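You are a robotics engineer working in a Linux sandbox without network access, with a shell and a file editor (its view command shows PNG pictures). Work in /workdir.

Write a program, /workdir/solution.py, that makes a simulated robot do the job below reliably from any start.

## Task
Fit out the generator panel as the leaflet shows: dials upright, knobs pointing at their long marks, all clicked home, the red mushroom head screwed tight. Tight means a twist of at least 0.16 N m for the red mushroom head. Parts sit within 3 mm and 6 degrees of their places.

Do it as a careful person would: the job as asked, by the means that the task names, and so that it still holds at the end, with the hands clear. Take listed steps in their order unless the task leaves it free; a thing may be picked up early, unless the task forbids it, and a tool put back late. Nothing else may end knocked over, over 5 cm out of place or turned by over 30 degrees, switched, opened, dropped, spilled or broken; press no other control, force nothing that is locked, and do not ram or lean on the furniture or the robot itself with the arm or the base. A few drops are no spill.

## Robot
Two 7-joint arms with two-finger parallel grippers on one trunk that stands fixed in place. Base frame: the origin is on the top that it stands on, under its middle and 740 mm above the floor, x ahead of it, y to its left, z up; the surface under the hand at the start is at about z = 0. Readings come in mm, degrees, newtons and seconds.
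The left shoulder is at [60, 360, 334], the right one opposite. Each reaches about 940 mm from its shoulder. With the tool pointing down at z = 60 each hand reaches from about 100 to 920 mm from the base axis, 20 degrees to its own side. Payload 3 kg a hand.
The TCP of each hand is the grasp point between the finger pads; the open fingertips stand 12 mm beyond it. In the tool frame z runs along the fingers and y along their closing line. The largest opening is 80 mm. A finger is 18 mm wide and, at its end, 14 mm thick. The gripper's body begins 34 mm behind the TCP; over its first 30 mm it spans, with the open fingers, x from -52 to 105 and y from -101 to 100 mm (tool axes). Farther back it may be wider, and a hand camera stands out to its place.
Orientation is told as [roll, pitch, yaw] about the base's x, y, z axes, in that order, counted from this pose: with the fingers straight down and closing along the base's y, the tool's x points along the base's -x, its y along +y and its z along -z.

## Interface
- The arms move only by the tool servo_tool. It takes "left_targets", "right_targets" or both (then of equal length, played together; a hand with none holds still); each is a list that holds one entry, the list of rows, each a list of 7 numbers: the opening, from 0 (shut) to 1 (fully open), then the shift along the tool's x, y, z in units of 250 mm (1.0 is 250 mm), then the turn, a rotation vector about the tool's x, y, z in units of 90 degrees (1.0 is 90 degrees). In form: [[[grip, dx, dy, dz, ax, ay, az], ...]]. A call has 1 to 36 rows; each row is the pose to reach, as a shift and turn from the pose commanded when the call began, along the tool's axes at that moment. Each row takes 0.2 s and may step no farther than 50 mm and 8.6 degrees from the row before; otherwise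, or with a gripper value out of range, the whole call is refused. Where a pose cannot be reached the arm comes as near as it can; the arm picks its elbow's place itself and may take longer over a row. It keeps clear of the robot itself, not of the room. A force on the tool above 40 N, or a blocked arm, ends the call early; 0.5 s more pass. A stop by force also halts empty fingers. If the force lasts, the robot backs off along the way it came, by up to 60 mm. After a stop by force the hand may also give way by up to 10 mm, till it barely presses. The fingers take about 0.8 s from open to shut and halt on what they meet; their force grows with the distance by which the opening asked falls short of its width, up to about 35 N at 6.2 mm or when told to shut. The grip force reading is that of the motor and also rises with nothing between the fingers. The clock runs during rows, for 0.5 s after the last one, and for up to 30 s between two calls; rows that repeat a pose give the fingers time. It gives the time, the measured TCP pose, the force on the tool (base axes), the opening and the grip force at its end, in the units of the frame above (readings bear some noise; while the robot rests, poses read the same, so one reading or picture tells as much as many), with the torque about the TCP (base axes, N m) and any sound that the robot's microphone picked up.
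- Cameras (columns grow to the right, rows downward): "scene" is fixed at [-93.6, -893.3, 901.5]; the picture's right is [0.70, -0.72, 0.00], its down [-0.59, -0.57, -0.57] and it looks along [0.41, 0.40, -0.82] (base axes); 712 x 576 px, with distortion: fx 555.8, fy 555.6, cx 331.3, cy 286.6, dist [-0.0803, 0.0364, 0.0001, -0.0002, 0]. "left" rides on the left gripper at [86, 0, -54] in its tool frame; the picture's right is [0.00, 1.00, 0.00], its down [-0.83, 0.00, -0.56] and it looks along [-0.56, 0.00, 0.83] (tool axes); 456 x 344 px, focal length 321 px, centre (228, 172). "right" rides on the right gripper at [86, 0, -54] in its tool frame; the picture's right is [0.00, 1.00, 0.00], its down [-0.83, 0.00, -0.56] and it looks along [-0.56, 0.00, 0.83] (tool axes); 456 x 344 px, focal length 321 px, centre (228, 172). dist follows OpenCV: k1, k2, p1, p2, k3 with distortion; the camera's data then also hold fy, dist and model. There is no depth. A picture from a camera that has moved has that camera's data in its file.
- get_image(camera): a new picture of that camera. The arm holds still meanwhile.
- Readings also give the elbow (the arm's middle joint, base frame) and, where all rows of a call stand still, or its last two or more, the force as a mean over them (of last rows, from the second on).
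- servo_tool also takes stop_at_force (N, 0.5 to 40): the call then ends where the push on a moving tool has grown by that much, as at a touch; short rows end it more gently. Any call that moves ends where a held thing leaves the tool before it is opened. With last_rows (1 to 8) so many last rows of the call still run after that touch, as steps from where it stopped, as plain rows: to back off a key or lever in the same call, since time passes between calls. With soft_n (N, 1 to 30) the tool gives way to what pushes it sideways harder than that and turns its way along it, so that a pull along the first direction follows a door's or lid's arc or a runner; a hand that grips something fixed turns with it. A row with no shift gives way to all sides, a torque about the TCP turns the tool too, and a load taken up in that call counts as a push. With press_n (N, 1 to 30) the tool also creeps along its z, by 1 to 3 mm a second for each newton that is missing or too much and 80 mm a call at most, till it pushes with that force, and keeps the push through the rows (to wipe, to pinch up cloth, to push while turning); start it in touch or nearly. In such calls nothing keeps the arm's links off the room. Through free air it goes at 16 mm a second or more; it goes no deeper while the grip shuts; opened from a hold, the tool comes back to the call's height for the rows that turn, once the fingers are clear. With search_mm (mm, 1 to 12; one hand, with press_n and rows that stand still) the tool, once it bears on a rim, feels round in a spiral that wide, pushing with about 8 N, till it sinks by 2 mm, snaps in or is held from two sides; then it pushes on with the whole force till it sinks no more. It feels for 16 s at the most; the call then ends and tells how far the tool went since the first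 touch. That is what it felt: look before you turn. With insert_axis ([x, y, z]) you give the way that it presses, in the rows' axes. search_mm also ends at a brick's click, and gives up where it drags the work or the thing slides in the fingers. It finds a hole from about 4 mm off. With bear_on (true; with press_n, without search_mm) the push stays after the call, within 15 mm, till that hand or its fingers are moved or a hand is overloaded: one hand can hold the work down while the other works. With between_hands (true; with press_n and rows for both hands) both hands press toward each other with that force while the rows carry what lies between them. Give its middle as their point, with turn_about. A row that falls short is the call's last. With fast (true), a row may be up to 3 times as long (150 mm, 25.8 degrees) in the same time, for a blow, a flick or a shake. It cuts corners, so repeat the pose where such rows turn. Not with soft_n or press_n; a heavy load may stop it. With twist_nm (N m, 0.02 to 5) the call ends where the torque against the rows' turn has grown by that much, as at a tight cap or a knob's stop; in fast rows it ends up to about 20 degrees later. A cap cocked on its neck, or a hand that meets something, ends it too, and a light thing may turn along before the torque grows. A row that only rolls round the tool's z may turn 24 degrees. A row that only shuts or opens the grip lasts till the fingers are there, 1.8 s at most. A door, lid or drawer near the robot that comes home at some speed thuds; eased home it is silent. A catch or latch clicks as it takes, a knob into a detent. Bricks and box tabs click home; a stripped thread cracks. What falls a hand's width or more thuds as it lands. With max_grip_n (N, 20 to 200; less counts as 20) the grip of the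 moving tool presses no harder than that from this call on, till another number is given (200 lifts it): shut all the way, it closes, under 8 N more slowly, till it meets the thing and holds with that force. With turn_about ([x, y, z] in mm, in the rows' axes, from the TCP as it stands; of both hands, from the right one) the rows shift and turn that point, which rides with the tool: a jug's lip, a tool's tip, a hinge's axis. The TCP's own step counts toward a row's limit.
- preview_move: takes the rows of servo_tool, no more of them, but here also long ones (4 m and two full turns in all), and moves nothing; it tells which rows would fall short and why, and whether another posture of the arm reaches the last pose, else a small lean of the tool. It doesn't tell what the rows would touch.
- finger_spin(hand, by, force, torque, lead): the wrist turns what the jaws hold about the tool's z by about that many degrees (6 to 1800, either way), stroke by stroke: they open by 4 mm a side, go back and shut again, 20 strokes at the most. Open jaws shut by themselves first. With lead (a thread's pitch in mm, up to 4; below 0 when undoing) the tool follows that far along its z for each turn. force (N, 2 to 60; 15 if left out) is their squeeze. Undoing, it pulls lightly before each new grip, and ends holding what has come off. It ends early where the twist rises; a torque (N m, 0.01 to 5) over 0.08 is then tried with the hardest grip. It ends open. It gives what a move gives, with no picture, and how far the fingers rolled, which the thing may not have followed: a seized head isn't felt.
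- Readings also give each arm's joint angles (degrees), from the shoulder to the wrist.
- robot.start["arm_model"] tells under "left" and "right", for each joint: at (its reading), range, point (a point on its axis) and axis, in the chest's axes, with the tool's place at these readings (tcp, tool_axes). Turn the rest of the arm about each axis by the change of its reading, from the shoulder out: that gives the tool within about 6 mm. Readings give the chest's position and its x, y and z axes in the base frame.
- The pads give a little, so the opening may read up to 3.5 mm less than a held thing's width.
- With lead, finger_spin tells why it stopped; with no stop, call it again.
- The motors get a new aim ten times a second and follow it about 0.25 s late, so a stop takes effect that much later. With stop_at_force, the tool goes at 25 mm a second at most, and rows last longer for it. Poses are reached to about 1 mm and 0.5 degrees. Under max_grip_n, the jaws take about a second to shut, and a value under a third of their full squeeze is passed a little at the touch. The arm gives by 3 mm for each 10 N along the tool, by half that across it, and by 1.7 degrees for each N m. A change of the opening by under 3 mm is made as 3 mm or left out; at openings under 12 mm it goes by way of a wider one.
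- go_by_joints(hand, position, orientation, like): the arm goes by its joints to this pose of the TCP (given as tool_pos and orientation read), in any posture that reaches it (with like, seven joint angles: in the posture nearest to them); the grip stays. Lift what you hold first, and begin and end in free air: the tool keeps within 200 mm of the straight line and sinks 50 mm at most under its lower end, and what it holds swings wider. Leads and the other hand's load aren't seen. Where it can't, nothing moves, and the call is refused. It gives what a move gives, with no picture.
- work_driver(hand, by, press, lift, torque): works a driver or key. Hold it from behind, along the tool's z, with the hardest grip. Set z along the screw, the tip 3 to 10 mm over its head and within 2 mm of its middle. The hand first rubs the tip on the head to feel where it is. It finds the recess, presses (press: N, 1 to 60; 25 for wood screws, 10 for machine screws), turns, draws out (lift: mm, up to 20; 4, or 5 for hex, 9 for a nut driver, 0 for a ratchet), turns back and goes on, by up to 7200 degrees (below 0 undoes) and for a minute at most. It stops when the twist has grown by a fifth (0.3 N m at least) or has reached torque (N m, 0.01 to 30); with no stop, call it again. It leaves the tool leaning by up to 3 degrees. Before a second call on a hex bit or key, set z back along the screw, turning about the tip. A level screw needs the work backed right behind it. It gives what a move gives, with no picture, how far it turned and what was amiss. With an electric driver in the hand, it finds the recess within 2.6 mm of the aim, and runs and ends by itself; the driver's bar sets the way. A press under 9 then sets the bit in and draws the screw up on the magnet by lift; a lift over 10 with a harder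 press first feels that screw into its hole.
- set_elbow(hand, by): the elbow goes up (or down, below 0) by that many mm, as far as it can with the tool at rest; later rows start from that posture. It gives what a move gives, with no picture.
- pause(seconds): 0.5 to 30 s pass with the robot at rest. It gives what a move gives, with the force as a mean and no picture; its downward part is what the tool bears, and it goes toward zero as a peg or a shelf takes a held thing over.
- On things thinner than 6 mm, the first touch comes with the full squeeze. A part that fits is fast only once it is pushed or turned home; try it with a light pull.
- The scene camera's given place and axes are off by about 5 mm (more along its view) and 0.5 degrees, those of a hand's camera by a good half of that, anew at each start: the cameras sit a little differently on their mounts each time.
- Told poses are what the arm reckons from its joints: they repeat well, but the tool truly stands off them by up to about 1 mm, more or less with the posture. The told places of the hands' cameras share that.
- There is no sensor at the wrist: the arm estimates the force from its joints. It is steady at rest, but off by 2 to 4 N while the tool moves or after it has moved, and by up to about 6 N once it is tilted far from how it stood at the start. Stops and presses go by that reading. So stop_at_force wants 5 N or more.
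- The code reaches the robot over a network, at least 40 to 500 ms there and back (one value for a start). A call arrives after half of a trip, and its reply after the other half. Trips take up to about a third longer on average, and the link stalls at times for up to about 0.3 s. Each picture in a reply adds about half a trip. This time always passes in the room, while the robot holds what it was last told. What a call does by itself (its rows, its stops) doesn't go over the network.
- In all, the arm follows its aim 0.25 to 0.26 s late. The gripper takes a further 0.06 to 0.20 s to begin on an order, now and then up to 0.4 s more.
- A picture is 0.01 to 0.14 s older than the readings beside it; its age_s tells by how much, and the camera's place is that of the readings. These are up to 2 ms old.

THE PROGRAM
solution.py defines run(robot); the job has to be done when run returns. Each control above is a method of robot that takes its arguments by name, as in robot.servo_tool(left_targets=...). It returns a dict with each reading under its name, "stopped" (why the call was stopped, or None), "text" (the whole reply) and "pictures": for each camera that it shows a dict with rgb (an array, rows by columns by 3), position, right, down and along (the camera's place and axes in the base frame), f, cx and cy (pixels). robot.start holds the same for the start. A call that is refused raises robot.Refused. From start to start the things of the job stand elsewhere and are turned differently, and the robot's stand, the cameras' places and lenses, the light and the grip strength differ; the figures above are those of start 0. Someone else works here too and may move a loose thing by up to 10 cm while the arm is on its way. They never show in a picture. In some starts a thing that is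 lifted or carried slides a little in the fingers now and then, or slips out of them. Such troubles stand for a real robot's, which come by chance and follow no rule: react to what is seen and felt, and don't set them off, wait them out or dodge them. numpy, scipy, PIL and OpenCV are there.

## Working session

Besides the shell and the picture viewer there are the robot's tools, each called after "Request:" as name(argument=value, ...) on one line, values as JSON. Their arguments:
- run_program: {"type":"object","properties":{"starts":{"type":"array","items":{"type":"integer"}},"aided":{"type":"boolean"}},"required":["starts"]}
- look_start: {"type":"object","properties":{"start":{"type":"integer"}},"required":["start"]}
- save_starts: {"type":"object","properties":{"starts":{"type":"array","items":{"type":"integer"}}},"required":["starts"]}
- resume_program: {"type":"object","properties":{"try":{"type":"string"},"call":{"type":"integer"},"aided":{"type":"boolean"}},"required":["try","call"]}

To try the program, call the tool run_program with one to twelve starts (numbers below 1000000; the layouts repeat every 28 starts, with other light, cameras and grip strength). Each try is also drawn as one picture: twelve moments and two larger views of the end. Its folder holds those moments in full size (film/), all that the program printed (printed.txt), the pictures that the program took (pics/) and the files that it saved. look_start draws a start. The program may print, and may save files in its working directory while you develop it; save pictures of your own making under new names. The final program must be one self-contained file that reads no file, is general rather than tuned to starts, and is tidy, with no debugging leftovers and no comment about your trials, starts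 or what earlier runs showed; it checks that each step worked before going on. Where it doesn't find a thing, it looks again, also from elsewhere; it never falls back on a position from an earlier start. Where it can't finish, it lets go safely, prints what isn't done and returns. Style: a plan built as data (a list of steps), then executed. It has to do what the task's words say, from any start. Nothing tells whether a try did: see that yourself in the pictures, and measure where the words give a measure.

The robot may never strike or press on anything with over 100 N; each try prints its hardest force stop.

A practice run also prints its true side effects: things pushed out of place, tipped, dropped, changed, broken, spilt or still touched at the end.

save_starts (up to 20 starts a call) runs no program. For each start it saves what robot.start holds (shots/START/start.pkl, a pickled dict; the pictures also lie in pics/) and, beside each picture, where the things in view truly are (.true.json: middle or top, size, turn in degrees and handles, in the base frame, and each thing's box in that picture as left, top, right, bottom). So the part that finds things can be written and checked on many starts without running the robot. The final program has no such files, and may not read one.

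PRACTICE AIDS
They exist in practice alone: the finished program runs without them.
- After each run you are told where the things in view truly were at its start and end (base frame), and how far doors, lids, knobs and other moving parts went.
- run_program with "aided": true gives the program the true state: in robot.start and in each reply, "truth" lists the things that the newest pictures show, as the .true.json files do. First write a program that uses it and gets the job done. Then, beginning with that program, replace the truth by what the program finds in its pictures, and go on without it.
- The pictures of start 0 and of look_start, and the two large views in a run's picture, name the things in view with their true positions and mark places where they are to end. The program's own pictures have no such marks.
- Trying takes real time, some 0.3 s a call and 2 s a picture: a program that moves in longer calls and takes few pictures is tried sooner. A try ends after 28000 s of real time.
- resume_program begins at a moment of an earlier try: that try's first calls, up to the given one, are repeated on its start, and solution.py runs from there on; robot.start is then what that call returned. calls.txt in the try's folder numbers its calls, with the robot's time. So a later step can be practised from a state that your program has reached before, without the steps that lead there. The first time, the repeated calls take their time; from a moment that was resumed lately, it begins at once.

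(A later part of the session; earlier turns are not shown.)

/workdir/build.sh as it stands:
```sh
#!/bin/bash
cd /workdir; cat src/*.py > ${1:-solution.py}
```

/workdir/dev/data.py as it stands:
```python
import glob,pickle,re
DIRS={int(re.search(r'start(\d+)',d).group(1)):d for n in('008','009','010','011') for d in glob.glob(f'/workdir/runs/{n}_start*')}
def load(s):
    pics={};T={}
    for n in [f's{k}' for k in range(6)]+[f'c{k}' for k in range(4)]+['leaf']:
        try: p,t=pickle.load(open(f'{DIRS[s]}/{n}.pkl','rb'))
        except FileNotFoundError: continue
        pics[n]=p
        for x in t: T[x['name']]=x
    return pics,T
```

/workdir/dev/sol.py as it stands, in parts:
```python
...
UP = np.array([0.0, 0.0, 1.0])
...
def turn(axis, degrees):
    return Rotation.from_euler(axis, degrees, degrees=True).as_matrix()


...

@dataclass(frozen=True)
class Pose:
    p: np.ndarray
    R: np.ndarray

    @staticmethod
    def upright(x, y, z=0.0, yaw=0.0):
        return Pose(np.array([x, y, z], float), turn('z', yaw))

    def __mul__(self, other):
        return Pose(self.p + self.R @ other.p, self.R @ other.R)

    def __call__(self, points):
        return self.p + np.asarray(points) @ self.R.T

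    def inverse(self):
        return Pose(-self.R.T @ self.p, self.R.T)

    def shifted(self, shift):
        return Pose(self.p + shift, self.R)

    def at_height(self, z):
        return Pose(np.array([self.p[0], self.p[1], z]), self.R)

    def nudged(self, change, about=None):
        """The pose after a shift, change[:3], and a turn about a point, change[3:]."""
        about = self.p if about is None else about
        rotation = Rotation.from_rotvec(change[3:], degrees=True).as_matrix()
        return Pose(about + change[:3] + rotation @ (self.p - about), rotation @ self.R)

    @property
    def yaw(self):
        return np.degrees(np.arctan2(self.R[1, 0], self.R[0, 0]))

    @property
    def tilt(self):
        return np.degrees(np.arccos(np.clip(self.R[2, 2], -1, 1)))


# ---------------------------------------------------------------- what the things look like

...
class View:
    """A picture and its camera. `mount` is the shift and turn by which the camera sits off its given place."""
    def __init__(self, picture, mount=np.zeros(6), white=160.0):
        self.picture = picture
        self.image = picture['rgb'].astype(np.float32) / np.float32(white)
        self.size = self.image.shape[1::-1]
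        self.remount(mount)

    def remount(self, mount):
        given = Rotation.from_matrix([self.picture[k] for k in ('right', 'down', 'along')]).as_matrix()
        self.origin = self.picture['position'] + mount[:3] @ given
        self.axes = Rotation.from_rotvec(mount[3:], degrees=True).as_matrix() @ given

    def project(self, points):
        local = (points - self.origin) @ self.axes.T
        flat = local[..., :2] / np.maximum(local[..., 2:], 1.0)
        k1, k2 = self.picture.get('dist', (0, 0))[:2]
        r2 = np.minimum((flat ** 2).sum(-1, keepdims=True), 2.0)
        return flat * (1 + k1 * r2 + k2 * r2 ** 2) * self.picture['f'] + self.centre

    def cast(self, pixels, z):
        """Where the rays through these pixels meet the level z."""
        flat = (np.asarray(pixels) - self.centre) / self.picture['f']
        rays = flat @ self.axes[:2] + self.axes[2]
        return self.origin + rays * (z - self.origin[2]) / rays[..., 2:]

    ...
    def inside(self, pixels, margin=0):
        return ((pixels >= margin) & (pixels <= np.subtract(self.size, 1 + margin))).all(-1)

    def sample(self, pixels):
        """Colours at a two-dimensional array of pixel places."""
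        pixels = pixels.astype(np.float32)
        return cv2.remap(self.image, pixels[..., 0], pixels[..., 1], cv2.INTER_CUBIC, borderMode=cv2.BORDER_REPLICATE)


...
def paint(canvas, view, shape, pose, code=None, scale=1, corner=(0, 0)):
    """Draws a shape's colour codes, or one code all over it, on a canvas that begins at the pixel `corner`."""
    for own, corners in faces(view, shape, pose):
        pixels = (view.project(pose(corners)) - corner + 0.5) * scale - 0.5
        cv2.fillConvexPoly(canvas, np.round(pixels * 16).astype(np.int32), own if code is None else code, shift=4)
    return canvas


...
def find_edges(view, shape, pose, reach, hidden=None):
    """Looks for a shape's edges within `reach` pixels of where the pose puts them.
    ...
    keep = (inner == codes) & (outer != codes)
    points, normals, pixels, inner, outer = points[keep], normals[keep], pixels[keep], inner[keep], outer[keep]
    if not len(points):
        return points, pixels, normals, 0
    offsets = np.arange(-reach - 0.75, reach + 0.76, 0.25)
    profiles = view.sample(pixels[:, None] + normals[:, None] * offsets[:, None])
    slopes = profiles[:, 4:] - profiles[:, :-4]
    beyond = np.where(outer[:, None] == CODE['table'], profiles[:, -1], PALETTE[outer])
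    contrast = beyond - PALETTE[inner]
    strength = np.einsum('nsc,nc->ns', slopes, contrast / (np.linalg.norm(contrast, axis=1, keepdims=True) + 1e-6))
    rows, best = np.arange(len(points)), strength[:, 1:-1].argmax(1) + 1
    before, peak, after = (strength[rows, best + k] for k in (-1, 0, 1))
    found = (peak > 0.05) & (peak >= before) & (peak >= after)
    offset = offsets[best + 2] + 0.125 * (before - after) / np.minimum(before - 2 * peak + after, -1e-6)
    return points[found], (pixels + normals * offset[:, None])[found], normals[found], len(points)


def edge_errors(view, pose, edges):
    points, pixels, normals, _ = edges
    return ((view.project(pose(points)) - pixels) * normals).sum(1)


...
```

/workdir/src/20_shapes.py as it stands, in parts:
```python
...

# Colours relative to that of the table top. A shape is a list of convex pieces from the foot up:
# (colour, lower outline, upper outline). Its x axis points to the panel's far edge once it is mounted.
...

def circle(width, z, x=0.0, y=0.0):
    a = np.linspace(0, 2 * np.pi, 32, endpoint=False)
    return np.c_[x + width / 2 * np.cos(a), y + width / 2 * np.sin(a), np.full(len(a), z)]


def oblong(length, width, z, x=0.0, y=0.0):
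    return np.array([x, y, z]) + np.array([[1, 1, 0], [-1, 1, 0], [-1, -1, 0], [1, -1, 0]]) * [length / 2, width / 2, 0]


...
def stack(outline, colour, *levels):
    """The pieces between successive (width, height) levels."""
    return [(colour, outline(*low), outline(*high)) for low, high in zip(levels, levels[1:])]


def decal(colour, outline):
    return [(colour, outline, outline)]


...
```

View /workdir/view/a.png

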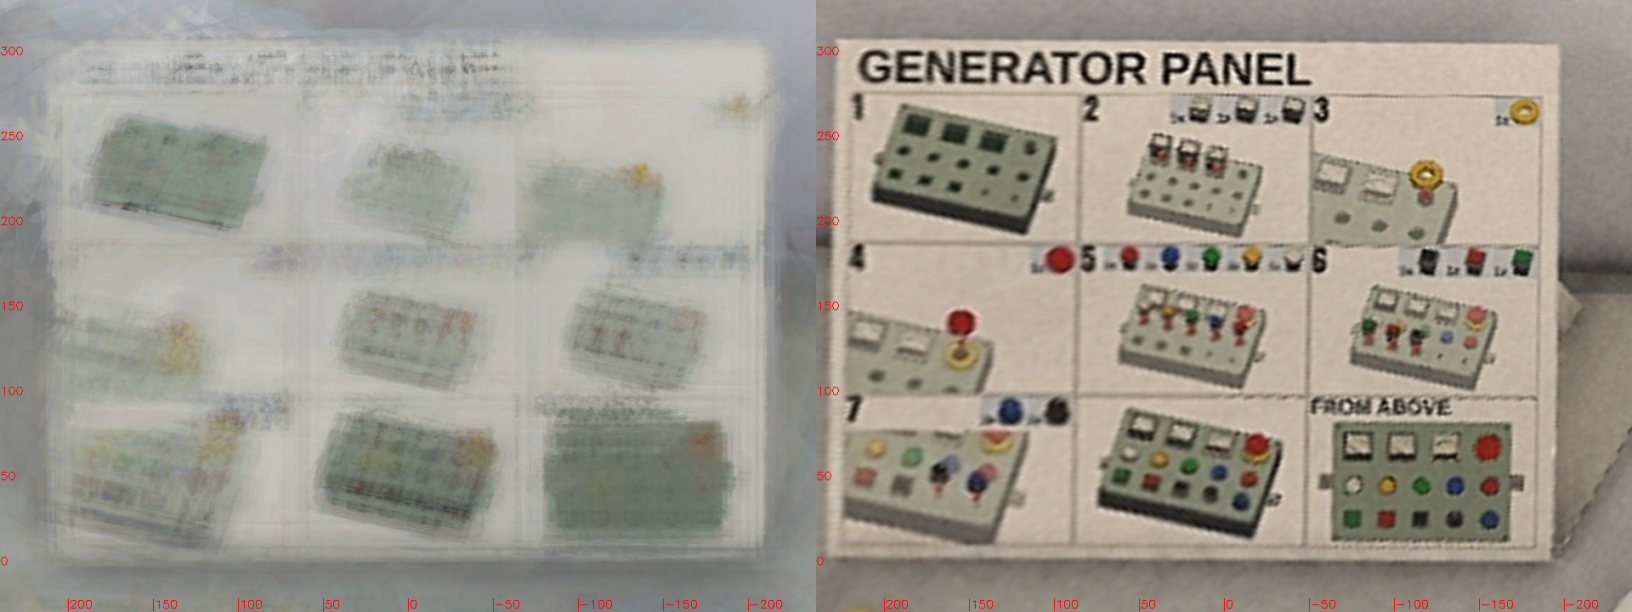

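```bash
cd /workdir; python - <<'EOF'
s=open('src/20_shapes.py').read()
a=s.index('# Colours relative');b=s.index('def circle')
s=s[:a]+'''# Colours, with the brightness of the panel's top as 1, and between which factors the light may scale them.
COLOURS = {
    'table': ((0.85, 0.85, 0.85), 0.65, 1.25), 'panel': ((0.92, 1.0, 0.965), 0.6, 1.15),
    'label': ((0.33, 0.33, 0.33), 0.5, 4.0), 'hole': ((0.1, 0.11, 0.1), 0.2, 6.0),
    'body': ((0.25, 0.25, 0.25), 0.3, 1.7), 'chrome': ((0.7, 0.7, 0.7), 0.4, 2.2),
    'dial': ((1.3, 1.3, 1.3), 0.88, 1.2), 'strip': ((0.4, 0.4, 0.4), 0.6, 1.6),
    'pointer': ((1.2, 1.2, 1.2), 0.6, 1.2), 'paper': ((1.2, 1.2, 1.2), 0.8, 1.2),
    'black': ((0.33, 0.33, 0.34), 0.5, 1.5), 'grey': ((0.64, 0.66, 0.69), 0.65, 1.25),
    'white': ((1.25, 1.25, 1.25), 0.82, 1.2), 'yellow': ((1.2, 1.0, 0.3), 0.6, 1.2),
    'green': ((0.35, 0.85, 0.48), 0.6, 1.2), 'blue': ((0.31, 0.5, 1.02), 0.65, 1.2),
    'red': ((1.03, 0.31, 0.3), 0.6, 1.2), 'navy': ((0.35, 0.49, 0.82), 0.55, 1.2),
    'teal': ((0.33, 0.53, 0.57), 0.5, 1.3),
}
CODE = {name: code for code, name in enumerate(COLOURS)}
PALETTE = np.array([colour for colour, _, _ in COLOURS.values()], np.float32)
UNKNOWN = 255


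# A shape is a list of convex pieces from the foot up: (colour, lower outline, upper outline).
# Once a part is mounted, its x axis points to the panel's far edge.

'''+s[b:]
s+='''
@dataclass(frozen=True)
class Kind:
    """A kind of part. Heights on the part count from its foot, `entry` and `home` from the panel's top."""
    draw: callable
    size: float          # its greatest width
    height: float
    width: float         # where the fingers hold it
    finger_tips: float   # how far down the fingers may reach
    square: bool
    symmetry: float      # the turn after which it looks the same; 0 if it is round
    entry: float         # where its foot meets the place
    home: float          # where its foot ends
    fastening: str
    leans: tuple         # of the hand that mounts it, the best first


METER = Kind(meter, 48, 41, 47.5, 32.5, True, 360, 0, -30, 'click', (14, 7, 21, 0))
LAMP = Kind(lamp, 29, 38, 27, 26.5, False, 0, 0, -24, 'click', (21, 28, 14, 7))
BUTTON = Kind(button, 28, 38, 27.2, 26.5, True, 90, 0, -24, 'click', (24, 28, 32, 17))
KNOB = Kind(knob, 30, 19, 24.5, 4.5, False, 360, 13, 1, 'click', (24, 28, 32, 17))
COLLAR = Kind(collar, 48, 9, 47, 2.5, False, 0, 24, 0, 'loose', (0, 7))
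MUSHROOM = Kind(mushroom, 40, 26, 39, 8, False, 0, 24, 15, 'thread', (0,))


@dataclass(eq=False)
class Part:
    name: str
    kind: Kind
    colour: str
    place: tuple         # on the panel's top, from its middle: toward the far edge, toward the left
    pose: Pose = None    # where it is believed to be
    mounted: bool = False
    shape: list = field(init=False)

    def __post_init__(self):
        self.shape = self.kind.draw(self.colour)


def leaflet_steps():
    """The job, in the order of the leaflet's steps."""
    return [
        Part('black meter', METER, 'black', (60, 108)),
        Part('grey meter', METER, 'grey', (60, 34)),
        Part('white meter', METER, 'white', (60, -40)),
        Part('yellow collar', COLLAR, 'yellow', STUD_PLACE),
        Part('red mushroom head', MUSHROOM, 'red', STUD_PLACE),
        Part('white lamp', LAMP, 'white', (-5, 116)),
        Part('yellow lamp', LAMP, 'yellow', (-5, 58)),
        Part('green lamp', LAMP, 'green', (-5, 0)),
        Part('blue lamp', LAMP, 'blue', (-5, -58)),
        Part('red lamp', LAMP, 'red', (-5, -116)),
        Part('green button', BUTTON, 'green', (-62, 116)),
        Part('red button', BUTTON, 'red', (-62, 58)),
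        Part('black button', BUTTON, 'black', (-62, 0)),
        Part('black knob', KNOB, 'black', (-62, -58)),
        Part('blue knob', KNOB, 'navy', (-62, -116)),
    ]


# The panel, from the middle of its top.
PANEL_HEIGHT = 50.0
STUD_PLACE = (60, -112)
PANEL_BOX = [('body', oblong(200, 300, -PANEL_HEIGHT), oblong(200, 300, 0))] + decal('panel', oblong(200, 300, 0))
PANEL_PRINT = sum(
    [decal('hole', oblong(45, 45, 0, 60, y)) + decal('label', oblong(9.5, 48, 0.5, 29.3, y)) for y in (108, 34, -40)]
    + [decal('hole', circle(22.3, 0, -5, y)) + decal('label', oblong(9.5, 48, 0.5, -26.3, y))
       + decal('label', oblong(9.5, 48, 0.5, -84.4, y)) for y in (116, 58, 0, -58, -116)]
    + [decal('hole', oblong(22.3, 22.3, 0, -62, y)) for y in (116, 58, 0)], [])
STUD = stack(circle, 'body', (21.6, 0), (21.6, 13.3), (17, 15.3)) + stack(circle, 'chrome', (8.2, 15.3), (8.2, 23))

# The leaflet's sheet, from the middle of its lower edge: x runs up its slope.
LEAFLET_SLOPE = 60.0
LEAFLET_SHEET = decal('paper', oblong(305, 420, 0, 152.5))
LEAFLET_PRINT = decal('table', oblong(325, 440, 0, 152.5)) + LEAFLET_SHEET + sum(
    (decal(colour, oblong(length, width, 0, x, y)) for colour, x, y, length, width in (
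        ('table', 290, 70, 18, 265), ('strip', 230, 135, 60, 100), ('table', 220, 0, 50, 70),
        ('table', 210, -108, 45, 80), ('table', 122, 160, 45, 80), ('table', 130, 0, 50, 80),
        ('table', 130, -133, 50, 80), ('table', 45, 155, 62, 95), ('strip', 52, 0, 62, 100),
        ('strip', 48, -133, 68, 105))), [])

'''
open('src/20_shapes.py','w').write(s)
s=open('src/30_vision.py').read()
s=s.replace('''    contrast = beyond - PALETTE[inner]
''','''    contrast = beyond - PALETTE[inner]
    contrast -= 0.6 * contrast.mean(1, keepdims=True)
''').replace("found = (peak > 0.05)","found = (peak > 0.04)")
s=s.replace('''        self.remount(mount)
''','''        self.unlikeness = {}
        self.remount(mount)
''',1).replace('''    def sample(self''','''    def unlike(self, code):
        """How far each pixel is from a colour, up to a limit."""
        if code not in self.unlikeness:
            colour, (_, dim, bright) = PALETTE[code], list(COLOURS.values())[code]
            light = np.clip(self.image @ colour / (colour @ colour), dim, bright)
            self.unlikeness[code] = np.minimum(np.linalg.norm(self.image - light[..., None] * colour, axis=2), 0.35)
        return self.unlikeness[code]

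    def sample(self''')
open('src/30_vision.py','w').write(s)
EOF
cat > src/35_find.py <<'EOF'

# ---------------------------------------------------------------- finding the panel and the leaflet

def find_print(view, shape, poses, slack, step=2.5):
    """Finds a flat print in the planes of these poses, up to `slack` off each; gives its likeness and pose."""
    corners = np.vstack([outline for _, outline, _ in shape])[:, :2]
    low, high = corners.min(0), corners.max(0)
    pattern = np.zeros((high - low).astype(int), np.float32)
    for colour, outline, _ in shape:
        cv2.fillConvexPoly(pattern, np.round(outline[:, :2] - low).astype(np.int32)[:, ::-1],
                           float(PALETTE[CODE[colour], 1]))
    pattern = cv2.resize(pattern, None, fx=1 / step, fy=1 / step, interpolation=cv2.INTER_AREA)
    pad = (np.array(slack) / step).astype(int)
    xs, ys = (low[k] + step * (np.arange(-pad[k], pattern.shape[k] + pad[k]) + 0.5) for k in (0, 1))
    grid = np.stack(np.meshgrid(xs, ys, [0.0], indexing='ij'), -1)[:, :, 0]
    grey = cv2.GaussianBlur(view.image[..., 1], (0, 0), 0.8)
    best = (-1.0, None)
    for pose in poses:
        pixels = view.project(pose(grid)).astype(np.float32)
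        flat = cv2.remap(grey, pixels[..., 0], pixels[..., 1], cv2.INTER_LINEAR, borderValue=float(grey.mean()))
        _, likeness, _, (column, row) = cv2.minMaxLoc(cv2.matchTemplate(flat, pattern, cv2.TM_CCOEFF_NORMED))
        if likeness > best[0]:
            best = (likeness, Pose(pose([*(np.array([row, column]) - pad) * step, 0]), pose.R))
    return best


def find_panel(view):
    poses = [Pose.upright(330, -350, PANEL_HEIGHT, yaw) for yaw in np.arange(-30, 30.1, 1.5)]
    likeness, pose = find_print(view, PANEL_BOX[1:] + PANEL_PRINT, poses, (160, 350))
    return pose if likeness > 0.55 else None


def find_leaflet(view, panel):
    slope = Pose(np.zeros(3), turn('y', -LEAFLET_SLOPE))
    poses = [panel.at_height(0) * Pose.upright(x, 0, 0, yaw) * slope
             for x in range(105, 250, 5) for yaw in range(-16, 17, 2)]
    likeness, pose = find_print(view, LEAFLET_PRINT, poses, (5, 300), step=5)
    return pose if likeness > 0.45 else None


def panel_edges(view, panel, reach, hidden):
    """The edges of the labels and the near rims of the holes; a far rim blends into the hole's wall."""
    points, pixels, normals, _ = find_edges(view, PANEL_PRINT, panel, reach, hidden)
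    keep = (points[:, 2] > 0.1) | (((view.project(view.origin - 100 * UP) - pixels) * normals).sum(1) > 0)
    return points[keep], pixels[keep], normals[keep], keep.sum()


def calibrate(views, hidden, panel):
    """The panel's pose and the camera's mount that agree best with several pictures, and the error left."""
    def posed(numbers):
        for view in views:
            view.remount(numbers[4:])
        return panel.nudged(np.r_[numbers[:3], 0, 0, numbers[3]])

    def errors(numbers):
        pose = posed(numbers)
        return np.concatenate([edge_errors(view, pose, edges) for view, edges in zip(views, found)])

    spread = np.array([20, 20, 0.1, 3, 1, 1, 1.5, 0.1, 0.1, 0.1])
    numbers = np.zeros(10)
    for reach in (9, 7, 5, 3, 2):
        pose = posed(numbers)
        found = [panel_edges(view, pose, reach, mask) for view, mask in zip(views, hidden)]
        numbers = least_squares(lambda x: np.r_[errors(x), x / spread], numbers, loss='soft_l1', f_scale=0.4,
                                x_scale='jac', max_nfev=20).x
    return posed(numbers), numbers[4:], np.median(abs(errors(numbers)))


def light_on_panel(view, panel):
    """The pixel value of a neutral grey that is as bright as the panel's top."""
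    bare = panel([[x, y, 0] for x in (-45, -5, 15) for y in (-87, -29, 29, 87)])
    return np.median(view.sample(view.project(bare)[None])[0], 0) / PALETTE[CODE['panel']]


# ---------------------------------------------------------------- finding the parts

@dataclass
class Sighting:
    part: Part
    pose: Pose
    evidence: float      # mm^2 of the picture that the part explains, weighted by how well
    quality: float       # the evidence as a share of what a perfect picture would give


class Search:
    """Looks for parts in one picture, given the colour codes that are expected there without them."""

    def __init__(self, view, expected):
        self.view = view
        self.hidden = expected == UNKNOWN
        self.background = np.ones(expected.shape, np.float32)
        for code in np.unique(expected[~self.hidden]):
            near = cv2.dilate((expected == code).astype(np.uint8), np.ones((5, 5), np.uint8)) > 0
            self.background[near] = np.minimum(self.background, view.unlike(code))[near]
        self.gains = {}

    def gain(self, code):
        """How much better a colour explains each pixel than the background does."""
        if code not in self.gains:
            self.gains[code] = np.where(self.hidden, np.float32(0), self.background - self.view.unlike(code))
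        return self.gains[code]

    def hints(self, part, colours, z, most):
        """The places at the level z where the picture shows a patch of these colours, about the part's size."""
        size = int(part.kind.size * 0.8 * self.view.picture['f'] / (self.view.origin[2] - z)) | 1
        gain = np.maximum(np.max([self.gain(CODE[colour]) for colour in colours], 0), 0)
        patch = cv2.GaussianBlur(gain, (0, 0), size / 3.5) - cv2.blur(gain, (3 * size, 3 * size))
        rows, columns = np.nonzero((patch > 0.025) & (patch == cv2.dilate(patch, np.ones((size, size), np.uint8))))
        order = np.argsort(-patch[rows, columns])[:most]
        return self.view.cast(np.c_[columns, rows][order], z)

    def match(self, part, pose, slack):
        """Slides the part, posed so, by up to `slack` mm to where it explains the picture best."""
        view = self.view
        middle = pose([0, 0, part.kind.height / 2])
        scale = view.picture['f'] / np.linalg.norm(middle - view.origin)
        pad, rim = int(slack * scale) + 1, int(3 * scale) + 1
        pixels = view.project(pose(np.vstack([np.vstack(piece[1:]) for piece in part.shape])))
        corner = np.floor(pixels.min(0)).astype(int) - rim
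        size = np.ceil(pixels.max(0)).astype(int) + rim + 1 - corner
        if not view.inside(view.project(middle)) or size.max() > 300:
            return Sighting(part, pose, 0.0, 0.0)
        codes = paint(np.zeros(size[::-1], np.uint8), view, part.shape, pose, corner=corner)
        around = cv2.dilate(codes, np.ones((2 * rim + 1,) * 2, np.uint8)) > 0
        shift = np.float32([[1, 0, pad - corner[0]], [0, 1, pad - corner[1]]])
        total, ideal = 0, 1e-6
        for code in np.unique(codes[around]):
            gain = self.gain(code) if code else -np.maximum(self.gain(CODE[part.colour]), 0)
            window = cv2.warpAffine(gain, shift, tuple(map(int, size + 2 * pad)), flags=cv2.INTER_NEAREST)
            region = ((codes == code) & around).astype(np.float32)
            total = total + cv2.matchTemplate(window, region, cv2.TM_CCORR)
            ideal += region.sum() * (0.3 if code and code not in (CODE['grey'], CODE['chrome']) else 0)
        _, best, _, place = cv2.minMaxLoc(total)
        moved = view.cast(view.project(middle) + place - pad, middle[2])
        return Sighting(part, pose.shifted(moved - middle), best / scale ** 2, best / ideal)

    def standing(self, part, z=0.0):
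        """Sightings of a part that stands upright at the level z."""
        kind = part.kind
        colours = ('dial',) if kind is METER else (part.colour,)
        sightings = []
        for x, y, _ in self.hints(part, colours, z + kind.height, most=6):
            yaws = np.arange(0, kind.symmetry, 15) if kind.square else [0]
            best = max((self.match(part, Pose.upright(x, y, z, yaw), 12) for yaw in yaws), key=lambda s: s.evidence)
            if best.quality > 0.15:
                yaws = np.arange(0, 360, 10) if kind is KNOB else best.pose.yaw + np.array([-5, 0, 5]) * kind.square
                sightings.append(max((self.match(part, Pose.upright(*best.pose.p, yaw), 2) for yaw in set(yaws)),
                                     key=lambda s: s.evidence))
        return sightings


def share_out(sightings, least=0.3):
    """Gives each part its best sighting, and each place to the part that explains it best."""
    chosen = []
    for sighting in sorted(sightings, key=lambda s: -s.evidence * s.quality):
        clash = any(other.part is sighting.part or np.linalg.norm(other.pose.p - sighting.pose.p)
                    < (other.part.kind.size + sighting.part.kind.size) * 0.45 for other in chosen)
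        if sighting.quality > least and not clash:
            chosen.append(sighting)
    return chosen

EOF
./build.sh dev/sol.py; cd dev; cat >> vis.py <<'EOF'
TN={'black meter':'black panel meter','grey meter':'grey panel meter','white meter':'white panel meter','yellow collar':'yellow stop collar','red mushroom head':'red mushroom head','black knob':'black pointer knob','blue knob':'blue pointer knob'}
for c in('white','yellow','green','blue','red'): TN[c+' lamp']=c+' pilot lamp'
for c in('green','red','black'): TN[c+' button']='square '+c+' pushbutton'
def fmask(v):
    m=np.zeros((344,456),bool);m[250:,:110]=1;m[250:,346:]=1;return m
EOF
cat > t3.py <<'EOF'
from vis import *
from data import load
import time
out={}
for s in range(28):
    pics,T=load(s);t=time.time()
    sc=View(pickle.load(open(f'../shots/{s}/start.pkl','rb'))['pictures']['scene'])
    P0=find_panel(sc);V=[View(pics[f'c{k}']) for k in range(4)];P1=find_panel(V[1]);t1=time.time()-t
    P,m,e=calibrate(V,[fmask(v) for v in V],P1);t2=time.time()-t
    white=light_on_panel(View(pics['c1'],m,1.),P)
    L=find_leaflet(sc,P);Lt=Pose.upright(*T['leaflet']['centre'][:2],0,T['leaflet']['yaw']+90)*Pose.upright(-96.5,0)
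    print(s,P0.p[:2],P.p,'%.2f'%P.yaw,m,'%.2f'%e,white.round(),None if L is None else ((L.p-Lt.p)[:2].round(),round(L.yaw-Lt.yaw)),'%.1f %.1f %.1f'%(t1,t2,time.time()-t))
    out[s]=(P.p,P.R,m,white)
pickle.dump(out,open('cal1.pkl','wb'))
EOF
python t3.py
```

```text
0 [ 340. -445.] [ 330.08 -449.93   49.36] 0.00 [ 0.63  0.6  -1.14  0.06  0.14 -0.1 ] 0.12 [175. 165. 160.] (array([ 9., -0.]), 1) 0.7 1.2 2.0
1 [ 325. -350.] [ 330.43 -349.64   49.37] -0.01 [-1.06  2.25  8.19 -0.03 -0.22 -0.2 ] 0.10 [130. 134. 139.] (array([ 2., 11.]), 1) 0.6 1.0 1.8
2 [ 322.5 -462.5] [ 329.35 -449.96   49.42] 0.21 [ 0.39 -0.43 -0.98  0.27 -0.26  0.15] 0.16 [137. 139. 138.] None 0.6 1.0 1.9
3 [ 337.5 -337.5] [ 329.62 -349.68   50.  ] 0.01 [ 1.12  0.46  3.25  0.19  0.48 -0.28] 0.26 [169. 165. 151.] None 0.5 1.0 1.8
4 [ 317.5 -335. ] [ 330.55 -350.1    48.59] 0.04 [-1.86 -0.17 -1.71 -0.09  0.08  0.43] 0.19 [155. 155. 156.] None 0.5 1.0 1.8
5 [ 330.  -357.5] [ 329.67 -349.5    49.77] 0.16 [ 1.59 -0.04  1.06  0.26 -0.11  0.13] 0.12 [140. 140. 135.] (array([ 4., -7.]), 0) 0.6 1.0 2.0
6 [ 340.  -357.5] [ 329.99 -349.25   49.48] 0.35 [-3.92  1.76  0.5  -0.11 -0.03 -0.05] 0.13 [152. 152. 151.] None 0.6 1.1 1.9
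7 [ 337.5 -460. ] [ 330.97 -450.82   49.12] -0.03 [ 1.15 -2.41  0.12 -0.07 -0.11  0.03] 0.11 [159. 163. 164.] (array([ 11., -10.]), -1) 0.6 1.0 2.0
8 [ 325.  -452.5] [ 330.28 -450.21   49.4 ] -0.14 [-2.02 -0.12 -1.99 -0.19 -0.04 -0.04] 0.12 [193. 199. 199.] (array([-5., -2.]), 1) 0.6 1.0 1.9
9 [ 325.  -352.5] [ 329.76 -349.26   49.25] 0.01 [3.54 0.88 1.32 0.01 0.27 0.25] 0.25 [154. 159. 168.] (array([-8., -7.]), 1) 0.6 1.0 1.8
10 [ 320.  -442.5] [ 330.24 -449.81   49.98] 0.47 [-0.   -0.87 -3.61  0.25  0.06  0.31] 0.09 [142. 140. 133.] None 0.5 0.8 1.7
11 [ 335. -455.] [ 329.35 -449.64   50.12] -0.75 [ 2.38 -0.1  -1.17 -0.35  0.46 -0.59] 0.15 [207. 202. 193.] (array([ 5., -6.]), 0) 0.5 1.0 1.8
12 [ 327.5 -432.5] [ 329.28 -449.98   48.62] -0.05 [ 0.59 -0.44  2.68  0.02  0.19  0.28] 0.13 [197. 190. 177.] (array([-2., 15.]), 0) 0.5 0.9 1.7
13 [ 325. -445.] [ 330.23 -450.56   48.75] 0.19 [ 1.21 -0.52 -0.22 -0.02 -0.18  0.01] 0.11 [178. 179. 176.] (array([-4., -6.]), 0) 0.5 1.0 1.8
14 [ 327.5 -360. ] [ 328.68 -349.71   48.24] -0.25 [ 0.4   2.19 -4.89 -0.02 -0.05 -0.46] 0.11 [158. 158. 149.] None 0.5 1.0 1.8
15 [ 340. -475.] [ 329.77 -450.8    50.06] 0.21 [-3.51  0.94 -2.47 -0.05 -0.19  0.11] 0.26 [170. 169. 162.] (array([ 13., -23.]), -2) 0.5 1.1 2.0
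16 [ 327.5 -247.5] [ 330.4  -250.42   48.93] -0.41 [-0.27 -2.77  6.15 -0.04  0.36 -0.17] 0.26 [154. 157. 163.] None 0.6 1.1 2.0
17 [ 332.5 -447.5] [ 329.91 -450.37   49.01] -0.31 [ 3.56  0.16  2.92 -0.06  0.05 -0.34] 0.25 [167. 168. 163.] (array([1., 2.]), 0) 0.6 1.1 1.9
18 [ 335. -360.] [ 329.88 -349.59   48.82] -0.19 [ 1.59 -2.27 -3.7  -0.08  0.12 -0.2 ] 0.10 [156. 156. 152.] (array([  2., -10.]), -1) 0.5 1.0 1.8
19 [ 322.5 -452.5] [ 331.15 -449.63   50.08] -0.35 [-1.43  0.68  2.21 -0.38 -0.3  -0.14] 0.26 [167. 167. 157.] (array([-2.,  4.]), 1) 0.5 1.1 2.0
20 [ 335.  -342.5] [ 330.69 -349.99   49.99] 0.50 [-4.38  0.46 -2.39 -0.34 -0.42  0.45] 0.12 [149. 143. 140.] None 0.6 1.1 2.0
21 [ 327.5 -452.5] [ 330.51 -449.29   49.32] -0.13 [-0.61 -0.55  2.07 -0.11 -0.56 -0.02] 0.10 [164. 171. 167.] (array([-0., -6.]), 0) 0.5 1.0 1.8
22 [ 335. -450.] [ 330.57 -450.09   49.99] -0.16 [-0.93 -0.98  4.89 -0.12 -0.16 -0.15] 0.21 [177. 172. 171.] (array([ 2., -6.]), 1) 0.6 1.0 1.8
23 [ 335. -460.] [ 330.11 -450.18   49.02] 0.30 [ 2.07  0.68  1.85 -0.26 -0.1   0.12] 0.11 [164. 153. 141.] None 0.6 1.0 1.9
24 [ 330. -450.] [ 330.47 -450.33   49.54] 0.18 [-1.91  0.89 -1.56 -0.46 -0.27  0.05] 0.24 [170. 165. 158.] (array([ 4., -4.]), -1) 0.5 1.0 1.9
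25 [ 327.5 -357.5] [ 329.97 -348.54   49.24] -0.18 [ 0.05  1.24 -5.34  0.17  0.22 -0.41] 0.21 [163. 167. 165.] None 0.6 1.0 1.9
26 [ 312.5 -370. ] [ 330.49 -349.63   49.3 ] 0.17 [ 0.36  0.95  4.65  0.21 -0.06 -0.05] 0.12 [135. 133. 123.] None 0.6 1.0 1.8
27 [ 335. -445.] [ 329.7  -449.75   49.22] -0.35 [ 0.12  1.87 -0.72  0.15 -0.09 -0.02] 0.11 [166. 163. 155.] None 0.6 1.0 1.8
```

```bash
cd /workdir; ls; ls dev src runs; cat build.sh
```

```text
build.sh
dev
pics
runs
shots
solution.py
src
start0
view
dev:
base.py
cal0.pkl
cal0.py
cal1.pkl
cam.py
col.py
data.py
dims.py
exp.py
kin.py
kinc.py
layouts.pkl
plot.py
sol.py
stats.py
t1.py
t2.py
t3.py
tile.py
vis.py
wire.py

runs:
002_start1
004_start1
005_start1
006_start1
007_start1
008_start12
008_start8
009_start0
009_start1
009_start10
009_start11
009_start13
009_start2
009_start3
009_start4
009_start5
009_start6
009_start7
009_start9
010_start14
010_start15
010_start16
010_start17
010_start18
010_start19
010_start20
010_start21
010_start22
010_start23
010_start24
010_start25
011_start26
011_start27
012_start1
013_start1
014_start25
015_start25
016_start25
017_start25
018_start25

src:
10_head.py
20_shapes.py
30_vision.py
35_find.py
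#!/bin/bash
cd /workdir; cat src/*.py > ${1:-solution.py}
```

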